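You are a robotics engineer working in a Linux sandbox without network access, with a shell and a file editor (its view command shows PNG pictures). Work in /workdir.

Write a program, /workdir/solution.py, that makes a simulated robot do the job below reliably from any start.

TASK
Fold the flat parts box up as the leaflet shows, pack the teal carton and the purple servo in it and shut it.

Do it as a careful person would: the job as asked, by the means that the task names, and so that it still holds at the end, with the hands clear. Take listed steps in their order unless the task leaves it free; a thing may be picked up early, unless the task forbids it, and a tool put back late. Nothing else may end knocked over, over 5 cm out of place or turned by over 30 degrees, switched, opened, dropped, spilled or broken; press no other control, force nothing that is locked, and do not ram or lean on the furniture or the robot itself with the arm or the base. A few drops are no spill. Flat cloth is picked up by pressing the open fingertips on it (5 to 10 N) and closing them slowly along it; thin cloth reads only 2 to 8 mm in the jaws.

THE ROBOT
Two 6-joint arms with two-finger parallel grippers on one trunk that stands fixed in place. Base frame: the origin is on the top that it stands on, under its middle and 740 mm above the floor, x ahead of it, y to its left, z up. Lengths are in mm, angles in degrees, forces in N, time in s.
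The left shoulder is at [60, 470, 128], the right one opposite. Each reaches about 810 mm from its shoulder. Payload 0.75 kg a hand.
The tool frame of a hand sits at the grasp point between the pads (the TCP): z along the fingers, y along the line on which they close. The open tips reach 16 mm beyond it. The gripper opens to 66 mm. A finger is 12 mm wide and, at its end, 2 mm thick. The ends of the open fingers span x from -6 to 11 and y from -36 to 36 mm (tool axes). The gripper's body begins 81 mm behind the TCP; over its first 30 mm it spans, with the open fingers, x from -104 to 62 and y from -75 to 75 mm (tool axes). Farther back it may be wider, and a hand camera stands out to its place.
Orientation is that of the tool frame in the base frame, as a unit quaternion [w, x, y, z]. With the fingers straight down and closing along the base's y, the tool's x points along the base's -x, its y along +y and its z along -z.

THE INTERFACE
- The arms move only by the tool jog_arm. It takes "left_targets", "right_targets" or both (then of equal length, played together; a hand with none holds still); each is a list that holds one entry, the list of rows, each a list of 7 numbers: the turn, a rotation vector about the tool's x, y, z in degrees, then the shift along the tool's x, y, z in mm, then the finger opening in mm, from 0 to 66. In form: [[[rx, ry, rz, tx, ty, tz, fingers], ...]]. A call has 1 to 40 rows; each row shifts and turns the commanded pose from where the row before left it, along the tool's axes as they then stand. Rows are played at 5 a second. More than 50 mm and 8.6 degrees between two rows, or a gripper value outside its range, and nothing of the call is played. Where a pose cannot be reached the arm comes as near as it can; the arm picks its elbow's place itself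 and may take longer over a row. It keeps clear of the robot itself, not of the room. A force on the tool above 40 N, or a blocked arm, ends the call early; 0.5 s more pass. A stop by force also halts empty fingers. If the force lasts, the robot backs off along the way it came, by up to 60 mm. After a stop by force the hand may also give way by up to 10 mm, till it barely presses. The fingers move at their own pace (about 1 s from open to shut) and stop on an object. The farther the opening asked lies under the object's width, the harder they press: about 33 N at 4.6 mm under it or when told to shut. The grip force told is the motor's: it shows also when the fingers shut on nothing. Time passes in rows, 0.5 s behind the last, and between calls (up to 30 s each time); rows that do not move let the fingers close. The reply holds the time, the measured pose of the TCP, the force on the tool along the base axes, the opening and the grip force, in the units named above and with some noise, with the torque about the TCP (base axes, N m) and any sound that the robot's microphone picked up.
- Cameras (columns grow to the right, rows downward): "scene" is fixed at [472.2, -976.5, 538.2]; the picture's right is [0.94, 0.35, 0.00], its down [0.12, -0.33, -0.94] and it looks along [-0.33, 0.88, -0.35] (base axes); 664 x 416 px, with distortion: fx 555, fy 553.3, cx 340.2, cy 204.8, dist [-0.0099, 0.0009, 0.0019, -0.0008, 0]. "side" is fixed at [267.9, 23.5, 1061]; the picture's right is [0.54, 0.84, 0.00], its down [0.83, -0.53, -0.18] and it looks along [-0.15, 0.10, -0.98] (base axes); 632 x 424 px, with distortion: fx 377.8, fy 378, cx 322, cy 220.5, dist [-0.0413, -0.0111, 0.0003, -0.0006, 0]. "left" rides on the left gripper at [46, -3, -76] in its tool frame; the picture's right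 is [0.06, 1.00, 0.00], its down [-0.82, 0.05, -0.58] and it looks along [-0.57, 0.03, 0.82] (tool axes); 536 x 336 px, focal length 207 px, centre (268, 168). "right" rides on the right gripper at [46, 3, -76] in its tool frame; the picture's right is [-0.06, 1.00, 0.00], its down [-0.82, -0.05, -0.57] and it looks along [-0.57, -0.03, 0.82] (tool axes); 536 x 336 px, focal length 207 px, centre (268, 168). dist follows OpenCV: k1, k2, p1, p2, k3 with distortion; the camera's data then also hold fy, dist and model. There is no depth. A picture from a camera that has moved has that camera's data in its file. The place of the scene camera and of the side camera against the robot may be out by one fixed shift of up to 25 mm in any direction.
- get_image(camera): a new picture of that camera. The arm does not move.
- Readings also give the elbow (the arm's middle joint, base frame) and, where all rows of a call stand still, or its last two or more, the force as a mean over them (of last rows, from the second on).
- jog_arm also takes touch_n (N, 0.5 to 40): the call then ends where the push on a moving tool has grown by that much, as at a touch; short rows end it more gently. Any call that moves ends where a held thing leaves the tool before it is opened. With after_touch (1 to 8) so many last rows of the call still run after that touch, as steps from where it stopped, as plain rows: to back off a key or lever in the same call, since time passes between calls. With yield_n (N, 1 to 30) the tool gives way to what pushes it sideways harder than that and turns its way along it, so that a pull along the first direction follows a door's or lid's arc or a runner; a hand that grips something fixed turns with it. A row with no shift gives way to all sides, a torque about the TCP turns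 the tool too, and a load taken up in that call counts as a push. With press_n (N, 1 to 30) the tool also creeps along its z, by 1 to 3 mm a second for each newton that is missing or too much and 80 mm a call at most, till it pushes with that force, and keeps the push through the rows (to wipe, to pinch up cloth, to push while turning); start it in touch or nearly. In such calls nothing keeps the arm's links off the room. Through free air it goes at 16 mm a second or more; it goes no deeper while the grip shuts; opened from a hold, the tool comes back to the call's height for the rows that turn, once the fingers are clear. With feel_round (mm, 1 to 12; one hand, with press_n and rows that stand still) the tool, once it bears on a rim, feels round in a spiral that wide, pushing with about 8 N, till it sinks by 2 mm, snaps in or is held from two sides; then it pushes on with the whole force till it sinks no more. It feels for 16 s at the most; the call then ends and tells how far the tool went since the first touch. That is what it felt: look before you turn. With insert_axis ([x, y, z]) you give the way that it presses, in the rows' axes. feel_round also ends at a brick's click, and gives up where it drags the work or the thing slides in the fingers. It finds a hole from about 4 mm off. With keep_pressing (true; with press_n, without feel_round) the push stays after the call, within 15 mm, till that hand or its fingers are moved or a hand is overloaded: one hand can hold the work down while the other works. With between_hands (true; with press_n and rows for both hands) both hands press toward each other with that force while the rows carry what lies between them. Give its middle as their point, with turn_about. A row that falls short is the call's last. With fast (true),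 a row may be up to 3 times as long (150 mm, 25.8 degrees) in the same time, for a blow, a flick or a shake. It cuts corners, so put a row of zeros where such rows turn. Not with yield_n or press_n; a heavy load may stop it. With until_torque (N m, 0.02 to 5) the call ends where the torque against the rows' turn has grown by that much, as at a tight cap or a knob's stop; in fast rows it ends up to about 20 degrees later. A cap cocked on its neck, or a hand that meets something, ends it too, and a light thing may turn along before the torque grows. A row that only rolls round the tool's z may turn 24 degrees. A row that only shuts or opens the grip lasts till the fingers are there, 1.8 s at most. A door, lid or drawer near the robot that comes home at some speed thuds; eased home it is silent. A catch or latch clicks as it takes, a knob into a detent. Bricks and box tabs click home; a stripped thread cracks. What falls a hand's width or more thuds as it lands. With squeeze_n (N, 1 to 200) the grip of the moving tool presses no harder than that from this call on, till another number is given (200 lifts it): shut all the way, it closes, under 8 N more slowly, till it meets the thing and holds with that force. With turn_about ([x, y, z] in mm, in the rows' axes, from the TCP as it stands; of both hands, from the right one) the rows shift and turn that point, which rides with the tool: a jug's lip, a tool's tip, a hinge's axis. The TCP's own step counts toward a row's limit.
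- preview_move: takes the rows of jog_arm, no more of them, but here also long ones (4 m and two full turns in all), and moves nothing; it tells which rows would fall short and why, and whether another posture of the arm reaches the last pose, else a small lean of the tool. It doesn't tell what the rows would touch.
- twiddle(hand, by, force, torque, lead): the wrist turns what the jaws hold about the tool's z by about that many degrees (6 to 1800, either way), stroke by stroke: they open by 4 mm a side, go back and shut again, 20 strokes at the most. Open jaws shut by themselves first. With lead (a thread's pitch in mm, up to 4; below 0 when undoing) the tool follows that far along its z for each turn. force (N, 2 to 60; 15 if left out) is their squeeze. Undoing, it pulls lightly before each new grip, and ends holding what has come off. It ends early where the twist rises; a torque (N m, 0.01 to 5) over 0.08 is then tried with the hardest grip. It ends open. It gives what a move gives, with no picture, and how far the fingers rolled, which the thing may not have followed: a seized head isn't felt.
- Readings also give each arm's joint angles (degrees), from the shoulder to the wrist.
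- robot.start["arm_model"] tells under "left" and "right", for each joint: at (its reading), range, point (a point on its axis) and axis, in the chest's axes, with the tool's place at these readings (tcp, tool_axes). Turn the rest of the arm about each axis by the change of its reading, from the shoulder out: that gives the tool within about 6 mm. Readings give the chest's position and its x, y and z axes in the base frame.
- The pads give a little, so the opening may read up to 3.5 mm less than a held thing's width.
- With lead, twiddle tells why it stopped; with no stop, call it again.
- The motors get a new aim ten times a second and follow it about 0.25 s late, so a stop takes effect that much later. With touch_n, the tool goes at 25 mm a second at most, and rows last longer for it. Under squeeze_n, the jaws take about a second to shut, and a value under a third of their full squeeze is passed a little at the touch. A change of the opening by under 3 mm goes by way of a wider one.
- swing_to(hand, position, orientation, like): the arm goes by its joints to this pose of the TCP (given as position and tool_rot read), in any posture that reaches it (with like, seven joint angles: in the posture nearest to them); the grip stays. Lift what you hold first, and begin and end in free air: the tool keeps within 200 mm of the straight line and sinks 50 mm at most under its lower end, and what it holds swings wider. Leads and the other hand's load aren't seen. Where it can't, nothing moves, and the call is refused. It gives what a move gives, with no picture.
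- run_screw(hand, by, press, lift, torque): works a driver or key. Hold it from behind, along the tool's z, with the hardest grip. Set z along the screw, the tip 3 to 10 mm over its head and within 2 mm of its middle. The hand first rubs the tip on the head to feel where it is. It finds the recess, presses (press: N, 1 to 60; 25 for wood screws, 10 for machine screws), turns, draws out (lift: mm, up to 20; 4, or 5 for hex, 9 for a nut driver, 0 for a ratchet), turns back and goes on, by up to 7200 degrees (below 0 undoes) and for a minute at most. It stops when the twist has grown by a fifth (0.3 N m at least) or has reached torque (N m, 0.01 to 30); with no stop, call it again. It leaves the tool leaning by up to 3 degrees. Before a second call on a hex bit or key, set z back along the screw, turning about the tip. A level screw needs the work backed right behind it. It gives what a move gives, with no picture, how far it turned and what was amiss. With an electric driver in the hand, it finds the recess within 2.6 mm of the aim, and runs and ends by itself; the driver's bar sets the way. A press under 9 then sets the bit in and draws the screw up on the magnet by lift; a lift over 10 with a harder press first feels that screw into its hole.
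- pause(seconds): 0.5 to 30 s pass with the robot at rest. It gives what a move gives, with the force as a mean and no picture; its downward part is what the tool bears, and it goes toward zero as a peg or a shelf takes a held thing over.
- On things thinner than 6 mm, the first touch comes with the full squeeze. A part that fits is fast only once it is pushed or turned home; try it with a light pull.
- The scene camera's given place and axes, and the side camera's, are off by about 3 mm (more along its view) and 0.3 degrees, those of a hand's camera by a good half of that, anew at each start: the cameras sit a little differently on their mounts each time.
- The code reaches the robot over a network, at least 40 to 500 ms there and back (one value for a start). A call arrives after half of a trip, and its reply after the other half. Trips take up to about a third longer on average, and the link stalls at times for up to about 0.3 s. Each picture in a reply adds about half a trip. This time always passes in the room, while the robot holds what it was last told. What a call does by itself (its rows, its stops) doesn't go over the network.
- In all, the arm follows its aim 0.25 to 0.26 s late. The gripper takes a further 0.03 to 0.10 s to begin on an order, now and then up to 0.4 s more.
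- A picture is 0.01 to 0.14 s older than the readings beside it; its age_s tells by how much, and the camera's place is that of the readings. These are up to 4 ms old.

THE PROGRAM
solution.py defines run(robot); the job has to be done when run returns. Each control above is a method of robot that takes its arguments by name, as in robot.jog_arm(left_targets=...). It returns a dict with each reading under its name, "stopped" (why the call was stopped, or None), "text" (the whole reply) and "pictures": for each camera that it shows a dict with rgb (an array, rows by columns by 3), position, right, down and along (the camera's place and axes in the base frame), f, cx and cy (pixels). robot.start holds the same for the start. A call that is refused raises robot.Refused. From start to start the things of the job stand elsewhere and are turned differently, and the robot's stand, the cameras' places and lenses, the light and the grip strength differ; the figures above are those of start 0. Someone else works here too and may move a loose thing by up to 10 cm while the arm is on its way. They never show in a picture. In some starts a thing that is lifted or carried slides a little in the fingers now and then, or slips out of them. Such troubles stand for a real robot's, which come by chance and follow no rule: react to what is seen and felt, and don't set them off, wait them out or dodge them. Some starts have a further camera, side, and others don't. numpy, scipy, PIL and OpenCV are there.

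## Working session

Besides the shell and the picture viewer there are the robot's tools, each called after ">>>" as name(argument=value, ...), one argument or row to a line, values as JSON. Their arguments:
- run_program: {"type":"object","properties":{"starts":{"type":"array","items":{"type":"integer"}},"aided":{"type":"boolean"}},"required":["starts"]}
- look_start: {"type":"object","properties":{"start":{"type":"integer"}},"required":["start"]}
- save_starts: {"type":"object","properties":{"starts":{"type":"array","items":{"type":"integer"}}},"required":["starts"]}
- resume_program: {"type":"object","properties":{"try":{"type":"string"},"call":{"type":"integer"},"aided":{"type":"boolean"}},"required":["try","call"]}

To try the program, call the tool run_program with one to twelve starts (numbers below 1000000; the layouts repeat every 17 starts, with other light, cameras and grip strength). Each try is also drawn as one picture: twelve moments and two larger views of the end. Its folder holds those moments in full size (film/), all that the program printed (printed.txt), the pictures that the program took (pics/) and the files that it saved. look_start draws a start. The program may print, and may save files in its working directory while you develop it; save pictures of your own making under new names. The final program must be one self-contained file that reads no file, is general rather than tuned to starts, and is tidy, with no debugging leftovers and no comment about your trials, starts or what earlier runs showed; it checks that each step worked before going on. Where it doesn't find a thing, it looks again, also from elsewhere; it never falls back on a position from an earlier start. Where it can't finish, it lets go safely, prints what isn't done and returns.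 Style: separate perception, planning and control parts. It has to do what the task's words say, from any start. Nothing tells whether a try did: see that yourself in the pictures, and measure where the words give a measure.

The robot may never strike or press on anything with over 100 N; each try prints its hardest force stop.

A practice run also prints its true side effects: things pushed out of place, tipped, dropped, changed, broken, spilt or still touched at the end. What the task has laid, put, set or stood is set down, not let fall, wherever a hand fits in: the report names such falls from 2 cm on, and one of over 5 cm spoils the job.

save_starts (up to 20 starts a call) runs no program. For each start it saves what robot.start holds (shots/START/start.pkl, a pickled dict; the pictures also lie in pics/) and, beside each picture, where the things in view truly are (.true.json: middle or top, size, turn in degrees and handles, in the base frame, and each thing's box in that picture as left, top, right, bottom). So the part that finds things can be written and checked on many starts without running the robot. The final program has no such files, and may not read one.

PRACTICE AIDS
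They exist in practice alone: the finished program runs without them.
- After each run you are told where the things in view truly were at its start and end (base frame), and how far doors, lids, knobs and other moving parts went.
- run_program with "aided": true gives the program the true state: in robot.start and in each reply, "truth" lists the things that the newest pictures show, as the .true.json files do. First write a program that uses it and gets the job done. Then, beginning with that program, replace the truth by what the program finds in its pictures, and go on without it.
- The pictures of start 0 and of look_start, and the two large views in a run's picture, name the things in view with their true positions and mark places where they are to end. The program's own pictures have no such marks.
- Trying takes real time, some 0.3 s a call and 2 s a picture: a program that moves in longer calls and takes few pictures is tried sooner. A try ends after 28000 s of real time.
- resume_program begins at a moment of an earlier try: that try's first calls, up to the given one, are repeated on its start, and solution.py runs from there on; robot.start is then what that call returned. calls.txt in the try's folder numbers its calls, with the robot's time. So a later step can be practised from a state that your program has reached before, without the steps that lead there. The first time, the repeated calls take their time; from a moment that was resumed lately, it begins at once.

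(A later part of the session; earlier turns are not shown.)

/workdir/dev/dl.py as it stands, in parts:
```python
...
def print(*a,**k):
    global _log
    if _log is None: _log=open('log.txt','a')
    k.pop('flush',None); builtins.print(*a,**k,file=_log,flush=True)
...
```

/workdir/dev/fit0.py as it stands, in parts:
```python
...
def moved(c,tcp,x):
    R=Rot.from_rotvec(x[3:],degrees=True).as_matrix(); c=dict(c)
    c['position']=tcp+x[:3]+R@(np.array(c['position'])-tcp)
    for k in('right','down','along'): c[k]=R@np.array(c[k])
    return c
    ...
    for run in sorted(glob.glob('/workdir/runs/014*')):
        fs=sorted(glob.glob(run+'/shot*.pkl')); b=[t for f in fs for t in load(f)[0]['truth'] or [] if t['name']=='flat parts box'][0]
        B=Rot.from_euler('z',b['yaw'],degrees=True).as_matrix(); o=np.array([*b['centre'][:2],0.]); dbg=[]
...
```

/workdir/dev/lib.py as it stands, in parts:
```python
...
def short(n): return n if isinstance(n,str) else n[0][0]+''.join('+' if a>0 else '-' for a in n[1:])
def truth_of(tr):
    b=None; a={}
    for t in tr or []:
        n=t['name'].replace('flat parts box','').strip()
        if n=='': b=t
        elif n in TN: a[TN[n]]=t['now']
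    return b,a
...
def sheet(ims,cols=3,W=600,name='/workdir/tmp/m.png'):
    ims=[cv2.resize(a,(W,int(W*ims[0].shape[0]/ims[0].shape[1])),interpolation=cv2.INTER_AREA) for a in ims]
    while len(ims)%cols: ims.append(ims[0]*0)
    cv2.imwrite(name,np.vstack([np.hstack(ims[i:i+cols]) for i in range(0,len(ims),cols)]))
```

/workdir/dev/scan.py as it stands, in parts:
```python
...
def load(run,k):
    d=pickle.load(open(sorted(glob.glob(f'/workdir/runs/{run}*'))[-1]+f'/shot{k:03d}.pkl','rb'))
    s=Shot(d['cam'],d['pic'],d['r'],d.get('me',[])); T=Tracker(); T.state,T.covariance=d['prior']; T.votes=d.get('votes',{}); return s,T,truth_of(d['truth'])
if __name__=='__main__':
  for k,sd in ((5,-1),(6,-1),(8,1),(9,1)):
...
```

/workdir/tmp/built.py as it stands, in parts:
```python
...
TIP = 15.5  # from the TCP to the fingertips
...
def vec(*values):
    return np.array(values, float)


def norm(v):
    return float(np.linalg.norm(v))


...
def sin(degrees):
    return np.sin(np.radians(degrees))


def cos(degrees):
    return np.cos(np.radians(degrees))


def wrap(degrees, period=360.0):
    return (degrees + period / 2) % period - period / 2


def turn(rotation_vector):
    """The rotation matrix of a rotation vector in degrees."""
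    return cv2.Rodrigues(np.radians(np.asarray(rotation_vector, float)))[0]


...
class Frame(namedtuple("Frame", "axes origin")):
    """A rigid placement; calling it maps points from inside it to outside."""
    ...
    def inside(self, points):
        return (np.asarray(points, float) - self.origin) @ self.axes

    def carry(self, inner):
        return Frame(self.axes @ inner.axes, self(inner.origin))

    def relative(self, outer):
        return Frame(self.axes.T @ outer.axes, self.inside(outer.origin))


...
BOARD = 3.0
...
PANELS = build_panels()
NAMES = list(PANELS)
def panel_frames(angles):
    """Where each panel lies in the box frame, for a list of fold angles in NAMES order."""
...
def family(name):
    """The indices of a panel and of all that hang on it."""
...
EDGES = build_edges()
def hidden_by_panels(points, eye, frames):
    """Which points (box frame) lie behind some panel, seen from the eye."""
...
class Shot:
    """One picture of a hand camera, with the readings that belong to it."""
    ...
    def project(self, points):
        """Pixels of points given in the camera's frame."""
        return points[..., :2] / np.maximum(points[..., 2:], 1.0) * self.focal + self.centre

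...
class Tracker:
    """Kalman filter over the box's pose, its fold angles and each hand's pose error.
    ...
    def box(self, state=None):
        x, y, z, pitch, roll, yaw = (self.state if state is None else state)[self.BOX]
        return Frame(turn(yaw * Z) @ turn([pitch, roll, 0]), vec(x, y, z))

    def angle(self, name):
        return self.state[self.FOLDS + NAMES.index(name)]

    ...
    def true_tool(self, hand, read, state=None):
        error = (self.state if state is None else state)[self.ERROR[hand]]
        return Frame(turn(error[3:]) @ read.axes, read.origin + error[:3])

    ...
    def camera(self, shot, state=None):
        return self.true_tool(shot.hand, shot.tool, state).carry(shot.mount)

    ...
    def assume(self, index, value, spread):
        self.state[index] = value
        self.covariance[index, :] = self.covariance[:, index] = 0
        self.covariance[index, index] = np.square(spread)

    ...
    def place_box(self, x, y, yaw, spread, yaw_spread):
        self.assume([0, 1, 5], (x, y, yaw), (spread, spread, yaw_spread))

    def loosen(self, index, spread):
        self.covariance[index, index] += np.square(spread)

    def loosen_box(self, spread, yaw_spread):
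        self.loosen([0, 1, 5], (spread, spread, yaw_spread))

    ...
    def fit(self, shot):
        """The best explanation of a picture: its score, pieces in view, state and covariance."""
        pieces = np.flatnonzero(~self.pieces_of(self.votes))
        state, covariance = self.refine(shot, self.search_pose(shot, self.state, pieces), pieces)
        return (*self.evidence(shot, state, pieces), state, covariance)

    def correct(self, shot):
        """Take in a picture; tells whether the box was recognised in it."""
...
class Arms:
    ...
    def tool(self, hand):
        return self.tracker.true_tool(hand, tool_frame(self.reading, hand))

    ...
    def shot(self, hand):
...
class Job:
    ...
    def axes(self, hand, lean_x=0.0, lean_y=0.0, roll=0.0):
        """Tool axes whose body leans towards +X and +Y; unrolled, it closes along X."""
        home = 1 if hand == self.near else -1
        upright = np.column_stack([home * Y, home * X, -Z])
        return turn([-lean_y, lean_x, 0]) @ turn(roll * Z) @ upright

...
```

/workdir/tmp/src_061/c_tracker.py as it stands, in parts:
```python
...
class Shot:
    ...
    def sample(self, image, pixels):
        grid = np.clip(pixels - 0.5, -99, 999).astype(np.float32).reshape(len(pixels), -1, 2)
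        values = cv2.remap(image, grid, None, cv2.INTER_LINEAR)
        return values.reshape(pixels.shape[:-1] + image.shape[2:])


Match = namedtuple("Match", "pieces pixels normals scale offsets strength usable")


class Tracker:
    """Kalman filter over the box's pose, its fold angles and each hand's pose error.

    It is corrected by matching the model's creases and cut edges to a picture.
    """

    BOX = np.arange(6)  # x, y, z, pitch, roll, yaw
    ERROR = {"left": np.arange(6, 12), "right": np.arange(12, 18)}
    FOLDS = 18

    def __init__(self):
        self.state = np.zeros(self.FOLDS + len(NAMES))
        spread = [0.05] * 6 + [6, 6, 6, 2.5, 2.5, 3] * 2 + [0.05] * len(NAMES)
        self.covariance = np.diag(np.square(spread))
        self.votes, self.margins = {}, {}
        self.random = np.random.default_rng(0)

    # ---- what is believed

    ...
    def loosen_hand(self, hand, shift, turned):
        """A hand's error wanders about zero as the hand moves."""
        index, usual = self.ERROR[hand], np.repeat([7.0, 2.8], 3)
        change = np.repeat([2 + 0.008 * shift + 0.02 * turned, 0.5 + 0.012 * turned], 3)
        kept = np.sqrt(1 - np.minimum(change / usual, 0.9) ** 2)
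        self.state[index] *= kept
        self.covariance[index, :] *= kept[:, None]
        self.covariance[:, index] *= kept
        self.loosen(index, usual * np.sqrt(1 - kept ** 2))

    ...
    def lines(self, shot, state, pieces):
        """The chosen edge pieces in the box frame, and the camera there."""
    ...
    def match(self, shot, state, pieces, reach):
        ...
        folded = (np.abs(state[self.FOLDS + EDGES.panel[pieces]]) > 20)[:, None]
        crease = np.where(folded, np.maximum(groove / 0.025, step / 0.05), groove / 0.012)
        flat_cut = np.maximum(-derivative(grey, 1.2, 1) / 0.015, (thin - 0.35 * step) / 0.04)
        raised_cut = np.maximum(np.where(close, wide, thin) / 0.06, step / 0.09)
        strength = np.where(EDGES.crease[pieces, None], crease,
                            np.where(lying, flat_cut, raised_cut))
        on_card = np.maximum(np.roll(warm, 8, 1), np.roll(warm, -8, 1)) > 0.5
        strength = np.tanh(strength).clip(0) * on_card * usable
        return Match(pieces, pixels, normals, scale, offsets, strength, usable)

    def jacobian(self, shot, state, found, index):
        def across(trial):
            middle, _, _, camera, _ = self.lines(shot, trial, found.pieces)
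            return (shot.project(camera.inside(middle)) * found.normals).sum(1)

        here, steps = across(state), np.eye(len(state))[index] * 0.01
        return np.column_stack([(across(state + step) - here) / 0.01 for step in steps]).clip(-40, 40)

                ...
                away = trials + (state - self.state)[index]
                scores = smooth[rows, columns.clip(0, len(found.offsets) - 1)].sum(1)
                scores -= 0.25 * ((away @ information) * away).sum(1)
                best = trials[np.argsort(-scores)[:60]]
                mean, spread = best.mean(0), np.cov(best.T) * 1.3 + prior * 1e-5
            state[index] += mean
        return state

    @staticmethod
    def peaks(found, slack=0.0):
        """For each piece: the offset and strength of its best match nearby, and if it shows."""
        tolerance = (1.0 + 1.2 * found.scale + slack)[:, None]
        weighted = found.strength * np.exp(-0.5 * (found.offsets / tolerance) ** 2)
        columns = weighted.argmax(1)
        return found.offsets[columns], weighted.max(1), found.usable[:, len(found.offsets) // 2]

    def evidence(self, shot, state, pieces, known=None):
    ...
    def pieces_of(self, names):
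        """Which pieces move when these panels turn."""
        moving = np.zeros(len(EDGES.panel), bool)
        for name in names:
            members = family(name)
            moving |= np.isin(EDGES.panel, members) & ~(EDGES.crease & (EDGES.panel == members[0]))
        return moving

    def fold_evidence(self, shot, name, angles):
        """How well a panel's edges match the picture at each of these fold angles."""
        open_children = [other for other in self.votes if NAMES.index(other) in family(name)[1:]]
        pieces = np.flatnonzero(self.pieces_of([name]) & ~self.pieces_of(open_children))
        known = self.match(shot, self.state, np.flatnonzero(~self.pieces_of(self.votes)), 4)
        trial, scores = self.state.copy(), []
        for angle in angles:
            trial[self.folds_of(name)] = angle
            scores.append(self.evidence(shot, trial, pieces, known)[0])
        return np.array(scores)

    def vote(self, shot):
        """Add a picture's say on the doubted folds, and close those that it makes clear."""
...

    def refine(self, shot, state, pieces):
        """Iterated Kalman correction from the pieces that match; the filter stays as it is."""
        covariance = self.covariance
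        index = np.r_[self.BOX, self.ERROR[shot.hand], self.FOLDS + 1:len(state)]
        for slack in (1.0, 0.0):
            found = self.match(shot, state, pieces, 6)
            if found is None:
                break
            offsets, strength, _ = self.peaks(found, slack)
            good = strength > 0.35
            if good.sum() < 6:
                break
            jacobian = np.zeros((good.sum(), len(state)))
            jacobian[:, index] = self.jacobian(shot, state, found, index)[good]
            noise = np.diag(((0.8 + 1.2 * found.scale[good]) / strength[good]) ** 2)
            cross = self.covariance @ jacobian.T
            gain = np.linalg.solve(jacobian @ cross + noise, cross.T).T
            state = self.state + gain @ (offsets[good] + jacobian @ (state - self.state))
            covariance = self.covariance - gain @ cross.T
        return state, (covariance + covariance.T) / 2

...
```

View /workdir/tmp/m.png

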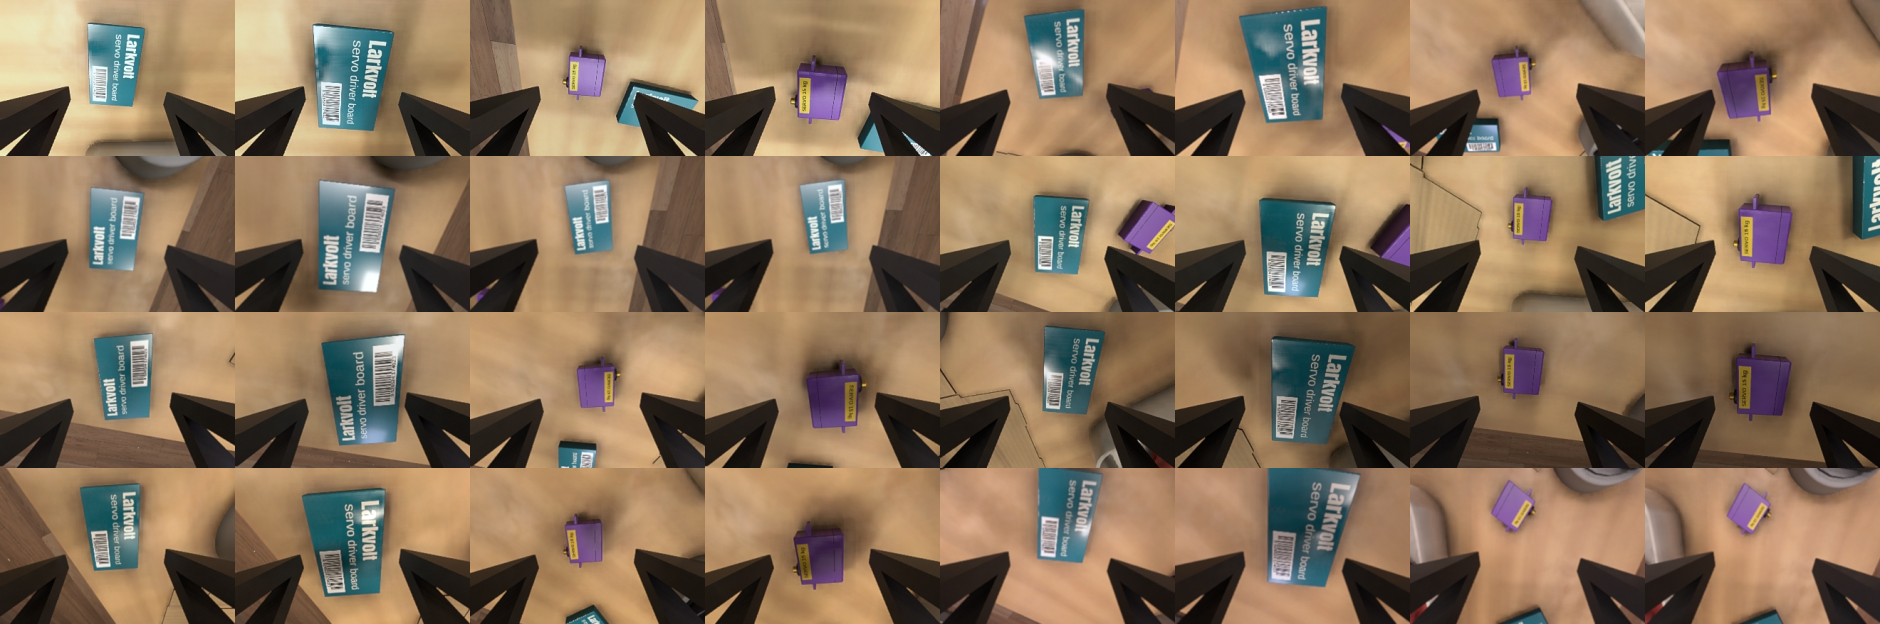

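```bash
cd /workdir; cat > src/d_items.py <<'E'


# ---- the two things to pack

# Blocks are (x from, x to, y from, y to, z from, z to); the fingers close along y.
Item = namedtuple("Item", "name blocks width height")
CARTON = Item("teal carton", [(-41, 41, -26, 26, 0, 16)], 52, 16)
SERVO = Item("purple servo", [(-20, 20, -18.5, 18.5, 0, 20), (-27, 27, 8, 11, 1, 19)], 37, 20)
Sighting = namedtuple("Sighting", "place yaw quality")


def colour_votes(shot, item):
    """Pixels of the item's own colour, and for each pixel how much it speaks for the item."""
    logs = np.log(cv2.GaussianBlur(shot.rgb, (3, 3), 0).astype(np.float32) + 12)
    red, green, blue = np.moveaxis(logs, -1, 0)
    teal = (green - red > 0.12) & (blue - red > 0.12) & (blue - green < 0.35)
    purple = (blue - green > 0.2) & (red - green > 0.1)
    own, other = (teal, purple) if item is CARTON else (purple, teal)
    own = cv2.morphologyEx((own & shot.free).astype(np.uint8), cv2.MORPH_OPEN, np.ones((2, 2)))
    votes = np.where(other | (blue - red < -0.25), -1.0, 0.35 if item is CARTON else -0.3)
    if item is SERVO:
        votes[green - blue > 0.85] = 0.3  # its yellow label
    votes[green < np.log(50)] = 0.0
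    return own, (np.where(own, 1.0, votes) * shot.free).astype(np.float32)


def find_item(shot, camera, item, near, within, level=0.0):
    """Fit the item's outline, lying at this level, to the picture; None if it is not there."""
    own, votes = colour_votes(shot, item)
    blocks = [np.array([(x, y, z) for x in b[:2] for y in b[2:4] for z in b[4:]], float)
              for b in item.blocks]

    def match(x, y, yaw):
        """The votes inside the outline, and its area."""
        frame = camera.relative(Frame(turn(yaw * Z), vec(x, y, level)))
        corners = [shot.project(frame(block)).clip(-500, 1000) for block in blocks]
        low = np.vstack(corners).min(0).astype(int).clip(0)
        high = np.vstack(corners).max(0).astype(int).clip(0) + 2
        window = votes[low[1]:high[1], low[0]:high[0]]
        if window.size == 0:
            return 0.0, 1.0
        mask = np.zeros(window.shape, np.uint8)
        hulls = [cv2.convexHull(np.rint((each - low - 0.5) * 8).astype(np.int32)) for each in corners]
        for hull in hulls:
            cv2.fillConvexPoly(mask, hull, 1, shift=3)
        return float(window[mask > 0].sum()), cv2.contourArea(hulls[0]) / 64 + 1

    def climb(guess):
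        best = match(*guess)[0]
        for size in (8, 4, 2, 1):
            for _ in range(12):
                trials = [guess + size * way * vec(1, 1, 1.5) for way in np.r_[np.eye(3), -np.eye(3)]]
                scores = [match(*trial)[0] for trial in trials]
                if max(scores) <= best:
                    break
                best, guess = max(scores), trials[int(np.argmax(scores))]
        return best, guess

    sightings = []
    _, _, stats, centres = cv2.connectedComponentsWithStats(cv2.dilate(own, np.ones((7, 7))))
    for label in 1 + np.argsort(-stats[1:, cv2.CC_STAT_AREA])[:4]:
        ray = camera.axes @ vec(*((centres[label] - shot.centre) / shot.focal), 1)
        place = camera.origin + ray * (level + item.height - camera.origin[2]) / min(ray[2], -0.05)
        if norm((place - near)[:2]) > within:
            continue
        starts = [vec(*place[:2], yaw) for yaw in range(0, 180 if item is CARTON else 360, 30)]
        x, y, yaw = max(map(climb, starts), key=lambda result: result[0])[1]
        score, area = match(x, y, yaw)
        if score > 0.25 * area and stats[label, cv2.CC_STAT_AREA] > 0.2 * area:
            sightings.append(Sighting(vec(x, y, level), yaw, score / area))
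    return max(sightings, key=lambda sighting: sighting.quality, default=None)
E
cat > tmp/it1.py <<'E'
exec(open('/workdir/dev/lib.py').read())
for r in sorted(glob.glob('runs/062_*')):
    out=[]
    for k,its in ((1,'cs'),(2,'cs'),(4,'c'),(5,'c'),(7,'s'),(8,'s')):
        f=f'{r}/shot{k:03d}.pkl'
        if not os.path.exists(f): continue
        d=pickle.load(open(f,'rb')); s=Shot(d['cam'],d['pic'],d['r'],list(d['me'])); cam=s.tool.carry(s.mount)
        for c in its:
            it=CARTON if c=='c' else SERVO
            t=[u for u in d['truth'] if u['name']==it.name]
            t0=time.time(); g=find_item(s,cam,it,vec(80,0,0),330); dt=time.time()-t0
            if g is None: out.append(f'{k}{c}:'+('MISS' if t else '-'))
            elif not t: out.append(f'{k}{c}:?{g.place[:2]}q{g.quality:.1f}')
            else: e=g.place[:2]-t[0]['centre'][:2]; out.append(f"{k}{c}:{e[0]:.0f},{e[1]:.0f},{wrap(g.yaw-t[0]['yaw'],180):.0f} q{g.quality:.1f}")
    print(r[-2:],' | '.join(out),'%.2f'%dt)
E
python3 tmp/it1.py
```

```text
18 1c:2,-9,-2 q0.6 | 1s:8,-7,-3 q0.5 | 2c:8,41,-6 q0.8 | 2s:5,58,3 q0.6 | 4c:0,-4,-2 q0.9 | 5c:-1,-3,-2 q0.9 | 7s:3,-7,-2 q0.5 | 8s:1,-6,-2 q0.6 0.20
22 1c:-4,34,-7 q0.4 | 1s:4,30,29 q0.3 | 2c:14,-9,2 q0.6 | 2s:MISS | 4c:8,-6,2 q0.7 | 5c:7,-4,2 q0.8 | 7s:16,-4,2 q0.5 | 8s:13,-4,-1 q0.5 0.20
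24 1c:8,6,0 q0.3 | 1s:13,-2,-2 q0.5 | 2c:18,45,-12 q0.7 | 2s:43,21,-70 q0.6 | 4c:3,-4,-2 q0.8 | 5c:1,-4,-3 q0.7 | 7s:MISS | 8s:MISS 0.01
26 1c:-12,-13,0 q0.4 | 1s:-9,-14,-3 q0.5 | 2c:41,4,-8 q0.6 | 2s:MISS | 4c:-11,-7,0 q0.8 | 5c:-9,-6,0 q0.8 | 7s:-5,-1,0 q0.6 | 8s:-4,-0,0 q0.7 0.24
31 1c:-10,-2,0 q0.7 | 1s:-7,-18,57 q0.4 | 2c:18,6,2 q0.8 | 2s:MISS | 4c:6,7,2 q0.8 | 5c:2,9,2 q0.8 | 7s:7,10,0 q0.5 | 8s:2,8,0 q0.6 0.39
37 1c:2,17,-2 q0.7 | 1s:MISS | 2c:2,-3,-10 q0.6 | 2s:1,4,-66 q0.5 | 4c:7,11,-2 q0.8 | 5c:7,9,-2 q0.8 | 7s:8,5,-2 q0.6 | 8s:7,3,0 q0.7 0.16
40 1c:-4,-10,3 q0.7 | 1s:-9,-13,19 q0.5 | 2c:17,-7,0 q0.7 | 2s:MISS | 4c:6,-2,0 q0.8 | 5c:4,-1,0 q0.8 | 7s:7,5,1 q0.5 | 8s:4,5,1 q0.6 0.41
45 1c:32,14,0 q0.8 | 1s:36,15,18 q0.3 | 2c:24,27,-1 q0.8 | 2s:17,17,9 q0.6 | 4c:30,8,-2 q0.6 | 5c:24,6,-2 q0.6 | 7s:20,3,-3 q0.5 | 8s:19,2,-2 q0.5 0.14
```

```bash
cd /workdir; cat > tmp/ref.py <<'E'
exec(open('/workdir/dev/lib.py').read())
from multiprocessing import Pool
def one(run):
    out=[]
    for f in sorted(glob.glob(run+'/shot*.pkl')):
        d=pickle.load(open(f,'rb'))
        if 'prior' not in d or not d.get('truth'): continue
        b,ang=truth_of(d['truth'])
        if not b or b['tilt']>3 or len(d['prior'][0])!=18+len(NAMES): continue
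        s=Shot(d['cam'],d['pic'],d['r'],list(d.get('me',[]))); T=Tracker()
        T.state[18:]=d['prior'][0][18:]
        for n in NAMES[1:]:
            i=18+NAMES.index(n)
            T.assume([i],ang.get(n,T.state[i]),0.3 if n in ang else 2)
        T.place_box(*b['centre'][:2],b['yaw'],.3,.3)
        e=T.ERROR[s.hand]; T.assume(e,0,[9,9,7,3,3,3.5])
        best=None
        for k in range(3):
            if k==2: T.state[e]=d['prior'][0][e]
            r=T.fit(s)
            if best is None or r[0]>best[0]: best=r
            if k and best[0]>.33*best[1]: break
        out.append(dict(f=f,score=best[0],count=best[1],ref=best[2],seen=list(ang),hand=s.hand,tool=s.tool.axes))
    return out
if __name__=='__main__':
    runs=[r for r in sorted(glob.glob('/workdir/runs/0*')) if int(r.split('/')[-1][:3])>=20]
    with Pool(2) as p: R=sum(p.map(one,runs,1),[])
    pickle.dump(R,open('/workdir/tmp/ref.pkl','wb')); print(len(R))
E
time python3 tmp/ref.py; nproc
```

```text
1052
2
real	7m25.462s
user	14m14.348s
sys	0m4.404s
```

```bash
cd /workdir; cat > tmp/ref2.py <<'E'
exec(open('/workdir/dev/lib.py').read())
R=pickle.load(open('tmp/ref.pkl','rb'))
q=np.array([r['score']/max(r['count'],1) for r in R]); c=np.array([r['count'] for r in R])
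print(np.percentile(q,[5,10,25,50,75,90]).round(2).tolist(),np.percentile(c,[5,10,25,50,75,90]))
good=[r for r in R if r['count']>30 and r['score']>.25*r['count']]
E=np.array([r['ref'][Tracker.ERROR[r['hand']]] for r in good]); print(len(good),E.mean(0),E.std(0)); print((np.corrcoef(E.T)*10).round(0))
# lever
for L in (0,50,100,150,200):
    res=np.array([e[:3]-np.cross(np.radians(e[3:]),r['tool'][:,2]*L) for e,r in zip(E,good)]); print(L,res.std(0))
by={}
for r,e in zip(good,E): by.setdefault((r['f'].split('_start')[1].split('/')[0],r['hand']),[]).append(e)
for k,v in by.items(): print(k,len(v),np.mean(v,0),np.std(v,0))
E
python3 tmp/ref2.py
```

```text
[0.33, 0.37, 0.4, 0.44, 0.47, 0.49] [ 45.   52.   60.   89.  128.  154.9]
1011 [-5.6  5.8 -0.8  1.9  0.2 -0.4] [6.  3.6 2.4 1.  1.7 2.2]
[[10. -3.  1. -5. -2.  4.]
 [-3. 10.  2.  4.  4. -0.]
 [ 1.  2. 10. -2.  1.  3.]
 [-5.  4. -2. 10.  1. -4.]
 [-2.  4.  1.  1. 10.  3.]
 [ 4. -0.  3. -4.  3. 10.]]
0 [6.  3.6 2.4]
50 [5.7 3.2 2.3]
100 [5.6 3.1 2.3]
150 [5.9 3.2 2.4]
200 [6.4 3.5 2.5]
('12', 'right') 408 [-8.5  6.7 -1.6  2.5  0.2 -2.6] [4.8 2.4 2.4 0.8 1.3 0.6]
('12', 'left') 77 [-1.4 -3.1 -2.   1.1 -2.7 -1.1] [4.  1.2 2.7 0.8 0.9 1.2]
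('4', 'right') 376 [-6.7  7.2  0.2  1.9  0.2  0.8] [4.3 1.7 2.  0.8 1.3 0.5]
('4', 'left') 117 [4.4 6.1 0.1 1.1 2.5 3.2] [2.3 1.4 1.9 0.8 0.9 0.6]
('18', 'left') 3 [-0.7  4.2 -2.2  0.7  0.4  1.7] [1.6 1.8 0.7 0.3 0.2 0.1]
('18', 'right') 2 [ 5.3 -4.9 -0.2 -1.6 -1.9  2.8] [1.6 0.6 0.7 0.1 0.4 0.3]
('22', 'left') 2 [-3.9 -9.2 -3.  -2.7 -1.   0.5] [1.4 0.  1.1 0.1 0.2 0. ]
('22', 'right') 4 [-6.6  3.4 -1.   1.3  1.5 -0.7] [3.1 0.8 1.4 0.2 0.2 0.1]
('24', 'left') 1 [-3.3 -3.2 -6.1 -1.1  1.9  0.9] [0. 0. 0. 0. 0. 0.]
('24', 'right') 2 [ 8.4  1.7  1.3 -1.6 -4.   7.5] [0.6 0.6 0.2 0.1 0.1 0.5]
('26', 'left') 2 [ 2.7  3.5 -3.   1.3 -0.7  1. ] [0.6 0.3 0.2 0.3 0.2 0. ]
('26', 'right') 2 [-4.   6.1 -2.3  0.3 -2.   6.3] [0.9 0.3 0.2 0.1 0.2 0.1]
('31', 'right') 1 [-2.7 -2.  -1.7 -0.3  4.2  0.2] [0. 0. 0. 0. 0. 0.]
('31', 'left') 1 [ 4.4 -4.3 -1.4 -0.2 -2.2 -1.3] [0. 0. 0. 0. 0. 0.]
('37', 'left') 3 [-6.  -8.3 -1.4 -2.3 -0.1  0.4] [0.4 0.8 0.5 0.  0.3 0.2]
('37', 'right') 2 [ 1.2  2.8 -0.8  0.3 -2.   1.5] [0.8 0.3 0.3 0.  0.2 0.2]
('40', 'left') 2 [ 1.2 -3.8 -3.5  0.5 -0.9 -0.5] [1.3 1.1 0.8 0.3 0.4 0. ]
('40', 'right') 3 [-2.4 -0.  -0.7  1.1  2.3  0.2] [5.6 2.2 1.5 0.1 0.4 0.1]
('45', 'left') 1 [-14.9  -2.5  -1.7  -3.1   4.6   0.6] [0. 0. 0. 0. 0. 0.]
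('45', 'right') 2 [ 2.3 -2.5 -0.7 -0.8 -0.2  3.3] [1.  0.2 0.2 0.  0.2 0.1]
```

```bash
cd /workdir; cat > tmp/bench.py <<'E'
exec(open('/workdir/dev/lib.py').read())
from multiprocessing import Pool
import copy
NOISE=float(os.environ.get('NOISE',0)); STEP=int(os.environ.get('STEP',4)); JUMP=float(os.environ.get('JUMP',0))
def setup(r):
    d=pickle.load(open(r['f'],'rb')); s=Shot(d['cam'],d['pic'],d['r'],list(d.get('me',[]))); T=Tracker()
    T.state,T.covariance=d['prior'][0].copy(),d['prior'][1].copy(); T.votes=copy.deepcopy(d.get('votes',{}))
    g=np.random.default_rng(sum(map(ord,r['f'])))
    if NOISE:
        for i in range(19,len(T.state)):
            if abs(T.state[i])>10: T.state[i]+=g.normal()*NOISE; T.loosen([i],NOISE)
        T.state[:2]+=g.normal(size=2)*NOISE; T.state[5]+=g.normal()*NOISE/3; T.loosen_box(NOISE,NOISE/3)
    if JUMP: a=g.uniform(0,360); T.state[:2]+=JUMP*g.uniform(.3,1)*vec(cos(a),sin(a)); T.state[5]+=g.normal()*5
    return s,T
def one(r):
    s,T=setup(r); t0=time.time(); opened=list(T.votes); ok=T.correct(s); dt=time.time()-t0
    def tip(st): return T.box(st).inside(T.true_tool(s.hand,s.tool,st)(vec(0,0,TIP)))
    e=tip(T.state)-tip(r['ref']); ae={n:T.angle(n)-r['ref'][18+NAMES.index(n)] for n in r['seen'] if n not in T.votes}
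    return dict(f=r['f'],ok=ok,e=e,ae=ae,q=T.quality,rq=(r['score'],r['count']),dt=dt,opened=opened,left=list(T.votes),tip=tip(r['ref']))
def name(f): p=f.split('/'); return p[-2][:3]+':'+p[-1][4:7]
if __name__=='__main__':
    R=[r for r in pickle.load(open('/workdir/tmp/ref.pkl','rb')) if r['count']>=20 and r['score']>.25*r['count']]
    R=[r for i,r in enumerate(R) if i%STEP==0 or (int(name(r['f'])[:3])>=54 and i%2==0)]; R=[r for r in R if name(r['f'])[:3]!='062']
    with Pool(2) as p: O=p.map(one,R,4)
    pickle.dump(O,open('/workdir/tmp/bench.pkl','wb'))
    E=np.array([norm(o['e']) for o in O]); ok=np.array([o['ok'] for o in O])
    print(len(O),'lost',(~ok).sum(),'err>4',(E[ok]>4).sum(),'>8',(E[ok]>8).sum(),'pct',np.percentile(E[ok],[50,90,97]),'dt %.2f'%np.mean([o['dt'] for o in O]),'opened',sum(len(o['opened']) for o in O),'left',sum(len(o['left']) for o in O),'angle>7',sum(abs(v)>7 for o in O for v in o['ae'].values()))
    n=0
    for o in O:
        bad={short(k)+('*' if k in o['opened'] else ''):round(v) for k,v in o['ae'].items() if abs(v)>7}
        if (not o['ok'] or norm(o['e'])>6 or bad) and n<int(os.environ.get('SHOW',40)): n+=1; print(name(o['f']),'' if o['ok'] else 'LOST',o['e'].round(),'%.0f/%d'%o['q'],'ref %.0f/%d'%o['rq'],bad or '')
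E
time python3 tmp/bench.py
```

```text
255 lost 2 err>4 48 >8 11 pct [1.8 5.6 8.8] dt 0.43 opened 112 left 51 angle>7 50
021:006  [ 0.  0. -2.] 28/83 ref 31/78 {'s-': 70}
021:010  [-3. -1. -7.] 47/145 ref 57/145 {'s+': 75, 's-': 70}
021:014  [-2. -2. -5.] 31/158 ref 51/137 {'e-+': 83, 's-': 71, 'e++': 85, 's+': 83}
021:018  [-1.  0. -1.] 26/127 ref 57/151 {'e+-': 89, 'e-+': 84, 's-': 72, 'e++': 85, 's+': 78}
022:016  [ 6. -1.  3.] 13/52 ref 26/64 
022:024  [ -1. -10.  -4.] 22/59 ref 29/71 
022:011  [ 6. -1.  1.] 18/46 ref 24/60 
022:015  [ 3. -9. -5.] 23/58 ref 31/82 {'s+*': 8}
025:007  [ 4. -5. -6.] 25/59 ref 39/91 
025:019 LOST [ 0.  2. -9.] 7/79 ref 28/59 {'s-': -41, 's+': 11, 'e++': -10}
026:005  [-4.  2. -1.] 26/62 ref 39/91 {'s-*': -7}
026:013 LOST [-44. -15.  -2.] -7/137 ref 48/118 
028:016  [-1.  4. -0.] 27/63 ref 28/62 {'s-': -11}
029:012  [ 2. -5. -3.] 31/65 ref 47/96 
030:001  [-1.  1. -4.] 70/161 ref 76/165 {'s+': 71}
031:014  [ 3. -1. -1.] 60/153 ref 74/165 {'s-': 8}
031:014  [ 2. -1. -1.] 56/153 ref 69/165 {'s-': 8}
032:014  [-1.  0. -0.] 67/150 ref 71/162 {'e+-': -8}
033:012  [ 3.  2. -6.] 29/62 ref 44/95 {'s+*': -8}
035:012  [ 2. -2. -2.] 31/67 ref 46/92 {'e+-': 29, 'e++': 29}
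037:004  [-0. -1. -1.] 13/29 ref 34/70 {'inner': -33, 'top': -16}
038:008  [-5. -2. -7.] 18/48 ref 38/90 
041:010  [ 7. -6.  2.] 13/48 ref 27/50 {'e+-': -12, 's+': -9}
042:008  [-1.  2. -0.] 43/111 ref 58/115 {'e+-': -8}
045:012  [-0.  1.  1.] 17/61 ref 51/97 {'inner': 91, 'top': 74, 'front': 17, 's+': 18, 's-': 17}
049:007  [ 2. -1. -0.] 25/67 ref 37/83 {'e--': 27, 'e-+': 26}
049:015  [-5.  3.  2.] 22/49 ref 31/72 
050:007  [1. 0. 1.] 25/62 ref 39/90 {'e--': -10, 'e-+': -10}
050:011  [ 1.  0. -1.] 25/58 ref 37/82 {'e--': 11, 'e-+': 12}
050:019  [-0. -8. -6.] 13/30 ref 22/47 
050:023  [ -2. -12.   3.] 11/28 ref 17/37 
051:007  [ 1. -0. -1.] 26/65 ref 38/85 {'e--': 19, 'e-+': 19}
053:002  [ 2.  7. -1.] 32/69 ref 47/94 
054:004  [10. -1. -3.] 36/72 ref 36/73 
054:006  [ -1. -27.  20.] 26/60 ref 16/48 
055:005  [ 6. -1. -6.] 54/121 ref 53/119 
056:002  [ 0.  2. -3.] 48/125 ref 73/140 {'flap*': -15}
056:004  [-4.  5. -2.] 34/130 ref 61/119 {'lid': -14}
056:006  [ 6. -3.  2.] 36/135 ref 62/117 {'lid': -18}
058:003  [11. -8.  2.] 61/180 ref 74/174 
real	0m58.084s
user	1m51.477s
sys	0m2.123s
```

```bash
cd /workdir; ls runs/062_start18; grep -h "carton (\|servo (" runs/062_*/log.txt | cut -c1-120; grep -il "someone\|moved by" runs/*/*.txt | head; cat > tmp/mv.py <<'E'
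import pickle,glob,numpy as np
for r in sorted(glob.glob('/workdir/runs/0*')):
    seen={}
    for f in sorted(glob.glob(r+'/shot*.pkl'))[:12]:
        d=pickle.load(open(f,'rb'))
        for t in d.get('truth') or []:
            if t['name'] in('teal carton','purple servo','flat parts box'):
                c=np.array(t['centre'][:2]); o=seen.get(t['name'])
                if o is not None and np.linalg.norm(c-o)>25 and (t['name']!='flat parts box' or int(f[-7:-4])<=2 and '062' not in r and False or '062' in r): print(r[-12:],f[-7:-4],t['name'],o,c)
                seen[t['name']]=c
E
python3 tmp/mv.py
```

```text
calls.txt
film
film.png
log.txt
pics
printed.txt
shot001.pkl
shot002.pkl
shot003.pkl
shot004.pkl
shot005.pkl
shot006.pkl
shot007.pkl
shot008.pkl
shot009.pkl
solution.py
teal carton (103.0, 222.0) -6.0 roll 84 [103.0, 222.0, 8.0]
purple servo (8.0, 257.0) 93.0 roll 3 [8.0, 257.0, 10.0]
teal carton (134.0, -162.0) 127.0 roll 37 [134.0, -162.0, 8.0]
purple servo (20.0, -163.0) 43.0 roll -47 [20.0, -163.0, 10.0]
teal carton (14.0, 109.0) -81.0 roll -171 [14.0, 109.0, 8.0]
purple servo (157.0, 244.0) -11.0 roll 79 [157.0, 244.0, 10.0]
teal carton (53.0, 169.0) -158.0 roll -68 [53.0, 169.0, 8.0]
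purple servo (104.0, 89.0) 180.0 roll 90 [104.0, 89.0, 10.0]
teal carton (147.0, -150.0) -164.0 roll -74 [147.0, -150.0, 8.0]
purple servo (22.0, -170.0) 24.0 roll -66 [22.0, -170.0, 10.0]
teal carton (143.0, 92.0) -37.0 roll 53 [143.0, 92.0, 8.0]
purple servo (19.0, 197.0) 6.0 roll -84 [19.0, 197.0, 10.0]
teal carton (152.0, -66.0) 69.0 roll -21 [152.0, -66.0, 8.0]
purple servo (41.0, -166.0) -139.0 roll -49 [41.0, -166.0, 10.0]
teal carton (48.0, 259.0) -149.0 roll -59 [48.0, 259.0, 8.0]
purple servo (77.0, 79.0) 63.0 roll 153 [77.0, 79.0, 10.0]
/062_start37 006 teal carton [143.  92.] [125.  68.]
```

```bash
cd /workdir; cp -r src tmp/src_063; python3 - <<'E'
import re
p='src/c_tracker.py'; s=open(p).read()
def rep(a,b,n=1):
    global s
    assert s.count(a)>=1,a
    s=s.replace(a,b) if n==0 else s.replace(a,b,n)
def between(a,b,new):
    global s
    i=s.index(a); j=s.index(b,i) if b else len(s)
    s=s[:i]+new+s[j:]
rep('''        return values.reshape(pixels.shape[:-1] + image.shape[2:])

''','''        return values.reshape(pixels.shape[:-1] + image.shape[2:])

    def line_maps(self, slack):
        """For eight directions: how near each pixel lies to a line on something card-coloured."""
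        light = cv2.GaussianBlur(self.layers[..., 0], (0, 0), 1.0)
        dx, dy = (cv2.Sobel(light, -1, *order, scale=1 / 8) for order in ((1, 0), (0, 1)))
        dxx, dxy, dyy = (cv2.Sobel(light, -1, *order, scale=1 / 4) for order in ((2, 0), (1, 1), (0, 2)))
        valid = cv2.erode(self.layers[..., 2], np.ones((5, 5))) * cv2.dilate(self.layers[..., 3], np.ones((5, 5)))
        maps = []
        for direction in np.arange(8) * 22.5:
            a, b = -sin(direction), cos(direction)
            stroke = np.zeros((13, 13), np.float32)
            for t in np.arange(-6, 6.1, 0.25):
                stroke[round(6 - t * a), round(6 + t * b)] += 1 / 49
            thin = cv2.filter2D(a * a * dxx + 2 * a * b * dxy + b * b * dyy, -1, stroke)
            step = np.abs(cv2.filter2D(a * dx + b * dy, -1, stroke))
            maps.append(np.tanh(np.maximum(thin / 0.025, step / 0.06)) * valid)
        maps = (maps - np.median(maps, 0)).astype(np.float32)
        disc = cv2.getStructuringElement(cv2.MORPH_ELLIPSE, (2 * slack + 1,) * 2)
        maps = np.array([cv2.GaussianBlur(cv2.dilate(each, disc), (0, 0), slack * 0.6) for each in maps])
        return np.pad((maps - 0.2) * self.layers[..., 2], ((0, 0), (1, 1), (1, 1)))

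''')
rep('Match = namedtuple("Match", "pieces pixels normals scale offsets strength usable")',
    'Match = namedtuple("Match", "pieces points pixels normals scale offsets strength usable")\nFit = namedtuple("Fit", "score count state covariance")')
rep("spread = [0.05] * 6 + [6, 6, 6, 2.5, 2.5, 3] * 2 + [0.05] * len(NAMES)","spread = [0.05] * 6 + [*self.HAND_ERROR] * 2 + [0.05] * len(NAMES)")
rep("    FOLDS = 18\n","    FOLDS = 18\n    HAND_ERROR = vec(8, 8, 5, 2.6, 2.8, 3.8)\n")
rep("self.ERROR[hand], np.repeat([7.0, 2.8], 3)","self.ERROR[hand], self.HAND_ERROR")
rep("        self.votes, self.margins = {}, {}\n","        self.votes, self.margins = {}, {}\n        self.covered = []  # panels that lie out of sight inside the box\n")
rep("return Match(pieces, pixels,","return Match(pieces, middle[keep], pixels,")
between("    def jacobian(","    @staticmethod",'''    def jacobian(self, shot, state, found):
        """By how many pixels each piece moves across itself with each entry of the state."""
        box, camera = self.box(state), self.camera(shot, state)
        points = box(found.points)
        local = camera.inside(points)
        slope = np.column_stack([found.normals, -(found.normals * local[:, :2]).sum(1) / local[:, 2]])
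        slope = slope * found.scale[:, None] @ camera.axes.T

        def turning(pivot):
            return np.radians(np.cross(points - pivot, slope))

        jacobian = np.zeros((len(points), len(state)))
        jacobian[:, self.BOX] = np.column_stack([slope, turning(box.origin) @ box.axes])
        wrist = self.true_tool(shot.hand, shot.tool, state).origin
        jacobian[:, self.ERROR[shot.hand]] = -np.column_stack([slope, turning(wrist)])
        frames = panel_frames(state[self.FOLDS:])
        for index, (name, panel) in enumerate(PANELS.items()):
            frame = box.carry(frames[name])
            rate = turning(frame(panel.outward * panel.hinge + Z * BOARD / 2)) @ frame.axes @ np.cross(panel.outward, Z)
            jacobian[:, self.FOLDS + index] = rate * np.isin(EDGES.panel[found.pieces], family(name))
        return jacobian.clip(-40, 40)

    def search(self, shot, prior, covariance, pieces):
        """Cross-entropy search over the poses and the less certain folds, coarse to fine."""
        folds = self.FOLDS + np.flatnonzero(np.diag(covariance)[self.FOLDS:] > 4.5)
        index = np.r_[self.BOX, self.ERROR[shot.hand], folds]
        covariance = covariance[np.ix_(index, index)]
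        information, state = np.linalg.inv(covariance), prior.copy()
        for reach, share in ((32, 1.5), (20, 0.4), (10, 0.08), (5, 0.01)):
            found = self.match(shot, state, pieces, reach)
            if found is None:
                break
            jacobian = self.jacobian(shot, state, found)[:, index]
            expected = np.median(np.sqrt(((jacobian @ covariance) * jacobian).sum(1) * share))
            mean, spread = np.zeros(len(index)), covariance * share
            rows = np.arange(len(jacobian))
            evidence = found.strength - 0.15 * found.usable
            for k in range(7):
                width = max(0.5, min(expected / 3, reach / 7) * 0.75 ** k)
                smooth = gaussian_filter1d(evidence, 2 * width, 1) * np.sqrt(width + 0.5)
                trials = mean + self.random.standard_normal((1200, len(index))) @ np.linalg.cholesky(spread).T
                trials[0] = mean
                columns = np.rint((trials @ jacobian.T - found.offsets[0]) * 2).astype(int)
                away = trials + (state - prior)[index]
                scores = smooth[rows, columns.clip(0, len(found.offsets) - 1)].sum(1)
                scores -= 0.25 * ((away @ information) * away).sum(1)
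                best = trials[np.argsort(-scores)[:60]]
                mean, spread = best.mean(0), np.cov(best.T) * 1.3 + covariance * 1e-5
            state[index] += mean
        return state

    def sweep(self, shot, centre, reach, yaws, count):
        """Slide the whole model over the table; the best few places as (x, y, yaw)."""
        middle, span, _, eye, frames = self.lines(shot, self.state, self.settled_pieces())
        seen = np.flatnonzero(~hidden_by_panels(middle, eye.origin, frames))[::2]
        ends = np.stack([middle[seen] - span[seen] / 2, middle[seen] + span[seen] / 2])
        camera, maps = self.camera(shot), shot.line_maps(4)
        offsets = np.arange(-reach, reach + 1, 7.0)
        places = np.array([(x, y, 0) for x in offsets for y in offsets]) + centre
        origins = camera.inside(places).astype(np.float32)[:, None, None]
        scores = []
        for yaw in yaws:
            local = origins + (ends @ turn(yaw * Z).T @ camera.axes).astype(np.float32)
            a, b = np.moveaxis(shot.project(local), 1, 0)
            way = np.rint(np.arctan2(*(b - a).T[::-1]).T * 8 / np.pi).astype(int) % 8
            column, row = np.moveaxis(((a + b) / 2 + 1).clip(0, vec(*maps.shape[:0:-1]) - 1).astype(int), -1, 0)
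            scores.append((maps[way, row, column] * (local[:, 0, :, 2] > 30)).sum(1))
        scores, best = np.array(scores), []
        for _ in range(count):
            turned, place = np.unravel_index(scores.argmax(), scores.shape)
            best.append((*places[place, :2], yaws[turned]))
            close = np.linalg.norm(places - places[place], axis=1) < 22
            scores[np.outer(np.abs(yaws - yaws[turned]) < 13, close)] = -np.inf
        return best

''')
rep('''    def fold_evidence(self''','''    def settled_pieces(self):
        """The pieces whose place in the box is known."""
        return np.flatnonzero(~self.pieces_of([*self.votes, *self.covered]))

    def fold_evidence(self''')
rep("np.flatnonzero(~self.pieces_of(self.votes)), 4)","self.settled_pieces(), 4)")
between("    def refine(",None,'''    def refine(self, shot, prior, covariance, state, pieces):
        """Iterated Kalman correction from the pieces that match."""
        narrowed = covariance
        for slack in (2.0, 1.0, 0.0):
            found = self.match(shot, state, pieces, 6)
            if found is None:
                break
            offsets, strength, _ = self.peaks(found, slack)
            good = strength > 0.35
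            if good.sum() < 6:
                break
            jacobian = self.jacobian(shot, state, found)[good]
            noise = np.diag(((0.8 + 1.2 * found.scale[good]) / strength[good]) ** 2)
            cross = covariance @ jacobian.T
            gain = np.linalg.solve(jacobian @ cross + noise, cross.T).T
            state = prior + gain @ (offsets[good] + jacobian @ (state - prior))
            narrowed = covariance - gain @ cross.T
        return state, (narrowed + narrowed.T) / 2

    def fit(self, shot, spread, place=None):
        """The best explanation of a picture, with the box this much less certain, or at
        another place. The filter stays as it is."""
        prior, covariance, index = self.state.copy(), self.covariance.copy(), [0, 1, 5]
        if place is not None:
            prior[index], covariance[index, :], covariance[:, index] = place, 0, 0
        covariance[index, index] += np.square([spread, spread, spread / 4])
        pieces = self.settled_pieces()
        state = self.search(shot, prior, covariance, pieces)
        state, covariance = self.refine(shot, prior, covariance, state, pieces)
        return Fit(*self.evidence(shot, state, pieces), state, covariance)

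    def fit_anywhere(self, shot, centre, reach, yaws, count=3):
        fits = [self.fit(shot, 6, place) for place in self.sweep(shot, centre, reach, yaws, count)]
        return max(fits, key=lambda fit: fit.score)

    def adopt(self, shot, fit):
        self.state, self.covariance = fit.state, fit.covariance
        self.vote(shot)

    def correct(self, shot, loose):
        """Take in a picture; tells whether the box was recognised in it. A loose box is
        also sought farther off, in case it has been moved."""
        best = self.fit(shot, 1)
        for spread in (6, 16):
            if best.count < 20 or best.score < 0.36 * best.count:
                other = self.fit(shot, spread)
                best = other if other.score > best.score + 2 else best
        if loose and (best.count < 60 or best.score < 0.36 * best.count):
            other = self.fit_anywhere(shot, self.box().origin, 112, self.state[5] + np.arange(-24, 25, 4))
            if other.score > max(15, 1.15 * best.score + 4, 0.25 * other.count):
                best = other
        self.quality = best[:2]
        if best.count < 15 or best.score < 0.17 * best.count:
            return False
        self.adopt(shot, best)
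        return True
''')
open(p,'w').write(s)
E
sed -i "s/ok=T.correct(s);/ok=T.correct(s,JUMP>0);/" tmp/bench.py
cat > tmp/sw.py <<'E'
exec(open('/workdir/dev/lib.py').read())
from multiprocessing import Pool
def one(f):
    d=pickle.load(open(f,'rb')); s=Shot(d['cam'],d['pic'],d['r'],list(d.get('me',[]))); T=Tracker()
    b,_=truth_of(d['truth']); lane=1 if d['cam']=='left' else -1; t0=time.time()
    yaws=90-lane*90+np.arange(-48,49,4)
    c=T.sweep(s,vec(110,lane*190,0),150,yaws,4); t1=time.time()
    F=[T.fit(s,6,p) for p in c]
    return f"{f[-26:-4]} {d['cam'][0]} T{b and (b['centre'][:2],b['yaw'])} "+' '.join(f"({x.state[0]:.0f},{x.state[1]:.0f},{x.state[5]:.0f}){x.score:.0f}/{x.count}" for x in F)+' %.1f %.1f'%(t1-t0,time.time()-t1)
if __name__=='__main__':
    with Pool(2) as p: print('\n'.join(p.map(one,sorted(glob.glob('/workdir/runs/062*/shot00[12].pkl')))))
E
python3 tmp/sw.py; SHOW=0 python3 tmp/bench.py
```

```text
ns/062_start18/shot001 l T([151.0, -194.0], 153.0) (247,61,-23)7/193 (230,71,-27)9/205 (200,67,-21)-29/254 (119,124,-31)-15/191 1.9 1.6
ns/062_start18/shot002 r T([151.0, -194.0], 153.0) (144,-182,152)68/181 (117,-234,152)21/164 (190,-212,152)20/175 (84,-286,152)8/136 1.5 1.3
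ns/062_start22/shot001 l T([15.0, 208.0], 12.0) (12,226,12)50/144 (3,285,12)13/92 (26,169,11)12/192 (17,212,12)50/145 1.9 1.3
ns/062_start22/shot002 r T([15.0, 208.0], 12.0) (154,-72,186)-5/225 (183,-66,192)-8/237 (132,-80,179)9/226 (212,-64,189)-6/245 1.5 1.6
ns/062_start24/shot001 l T([85.0, -233.0], 165.0) (175,39,-19)-10/255 (163,43,-18)-11/257 (203,38,-23)-10/259 (195,92,-19)-16/232 1.5 1.7
ns/062_start24/shot002 r T([85.0, -233.0], 165.0) (65,-222,156)60/176 (40,-279,156)18/121 (12,-199,156)11/177 (56,-246,157)60/177 1.6 1.2
ns/062_start26/shot001 l T([96.0, -183.0], 155.0) (216,49,-28)-13/241 (231,42,-35)-13/261 (235,110,-24)-12/222 (194,62,-21)-18/230 1.5 1.8
ns/062_start26/shot002 r T([96.0, -183.0], 155.0) (103,-186,148)68/200 (70,-238,148)8/179 (51,-157,148)14/214 (36,-294,148)2/129 1.5 1.3
ns/062_start31/shot001 l T([39.0, 161.0], -5.0) (27,165,-4)46/186 (33,219,-4)11/146 (85,162,-4)1/215 (86,220,-4)1/168 1.5 1.2
ns/062_start31/shot002 r T([39.0, 161.0], -5.0) (158,-125,180)-6/220 (180,-116,187)-13/224 (153,-62,180)4/223 (195,-63,177)-0/225 1.5 1.5
ns/062_start37/shot001 l T([133.0, -195.0], 160.0) (225,47,-23)3/215 (244,87,-21)6/210 (189,46,-16)-3/246 (259,80,-23)7/214 1.5 1.5
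ns/062_start37/shot002 r T([133.0, -195.0], 160.0) (125,-199,160)79/193 (108,-256,160)23/153 (92,-185,161)78/193 (182,-221,160)26/173 1.5 1.3
ns/062_start40/shot001 l T([23.0, 208.0], -26.0) (18,208,-24)44/156 (45,263,-24)12/138 (65,312,-24)3/128 (-11,159,-28)11/170 1.6 1.2
ns/062_start40/shot002 r T([23.0, 208.0], -26.0) (206,-43,165)-10/241 (157,-64,180)-7/222 (154,-110,179)-9/224 (156,-40,186)-17/243 1.6 1.6
ns/062_start45/shot001 l T([43.0, -183.0], 154.0) (229,140,-27)-16/225 (194,48,-36)-13/243 (257,129,-24)-13/215 (249,67,-23)-10/220 1.6 1.6
ns/062_start45/shot002 r T([43.0, -183.0], 154.0) (44,-174,152)80/210 (17,-225,152)26/166 (73,-124,152)20/221 (35,-193,153)80/210 1.5 1.5
255 lost 3 err>4 51 >8 13 pct [ 1.8  5.6 10.2] dt 0.44 opened 112 left 50 angle>7 47
```

```bash
cd /workdir; python3 - <<'E'
import pickle,glob,numpy as np
S=set()
for f in glob.glob('shots/*/start.pkl'):
    d=pickle.load(open(f,'rb')); m=d['arm_model']['left']
    S.add((tuple(np.round(m['point'][1])),tuple(np.round(d['chest position']))))
print(S)
E
sed -i "s/    with Pool(2) as p: O=/    if JUMP: R=[r for r in R if r['count']>=90][::2]\n    with Pool(2) as p: O=/" tmp/bench.py; time JUMP=100 SHOW=25 python3 tmp/bench.py
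```

```text
{((np.float64(60.0), np.float64(470.0), np.float64(0.0)), (np.float64(-0.0), np.float64(-0.0), np.float64(128.0)))}
65 lost 1 err>4 15 >8 7 pct [ 1.7  8.2 21.2] dt 2.21 opened 33 left 17 angle>7 13
021:014  [-1. -2. -5.] 31/157 ref 51/137 {'e-+': 83, 's-': 72, 'e++': 85, 's+': 83}
022:023  [ 2. 60. -5.] 21/80 ref 38/98 
031:014  [ 2. -1. -1.] 56/152 ref 69/165 {'s-': 8}
032:014  [-1. -0. -0.] 67/149 ref 71/162 {'e+-': -8}
038:008  [-5. -3. -7.] 19/46 ref 38/90 
042:008  [0. 1. 0.] 52/111 ref 58/115 {'e+-': -8}
044:009  [21. 63.  5.] 37/121 ref 61/121 
048:008  [-9. -0. -0.] 24/51 ref 45/93 {'s-*': -13}
050:007  [1. 0. 1.] 24/60 ref 39/90 {'e--': -10, 'e-+': -10}
055:005 LOST [75. 73. -4.] 8/102 ref 53/119 
057:002  [-5.  4. -1.] 59/133 ref 77/148 
058:003  [ 13. -10.   2.] 61/183 ref 74/174 
059:003  [-10.   5.  -5.] 43/111 ref 57/117 
059:007  [-0.  1.  0.] 46/119 ref 62/147 {'back': 68, 'lid': 88, 'flap': -22}
060:004  [ 9. -1. -2.] 70/143 ref 69/141 
real	1m14.131s
user	2m21.727s
sys	0m1.758s
```

```bash
cd /workdir; cat > tmp/v.py <<'E'
exec(open('/workdir/dev/lib.py').read())
ims=[]
for r in('31','40'):
    for k in(1,2):
        d=pickle.load(open(f'runs/062_start{r}/shot00{k}.pkl','rb')); ims.append(np.ascontiguousarray(d['pic']['rgb'][...,::-1]))
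    ims.append(cv2.imread(glob.glob(f'shots/{int(r)%17}/pics/*scene.png')[0]))
sheet(ims,3,600)
E
python3 tmp/v.py
```

```text
(no output)
```

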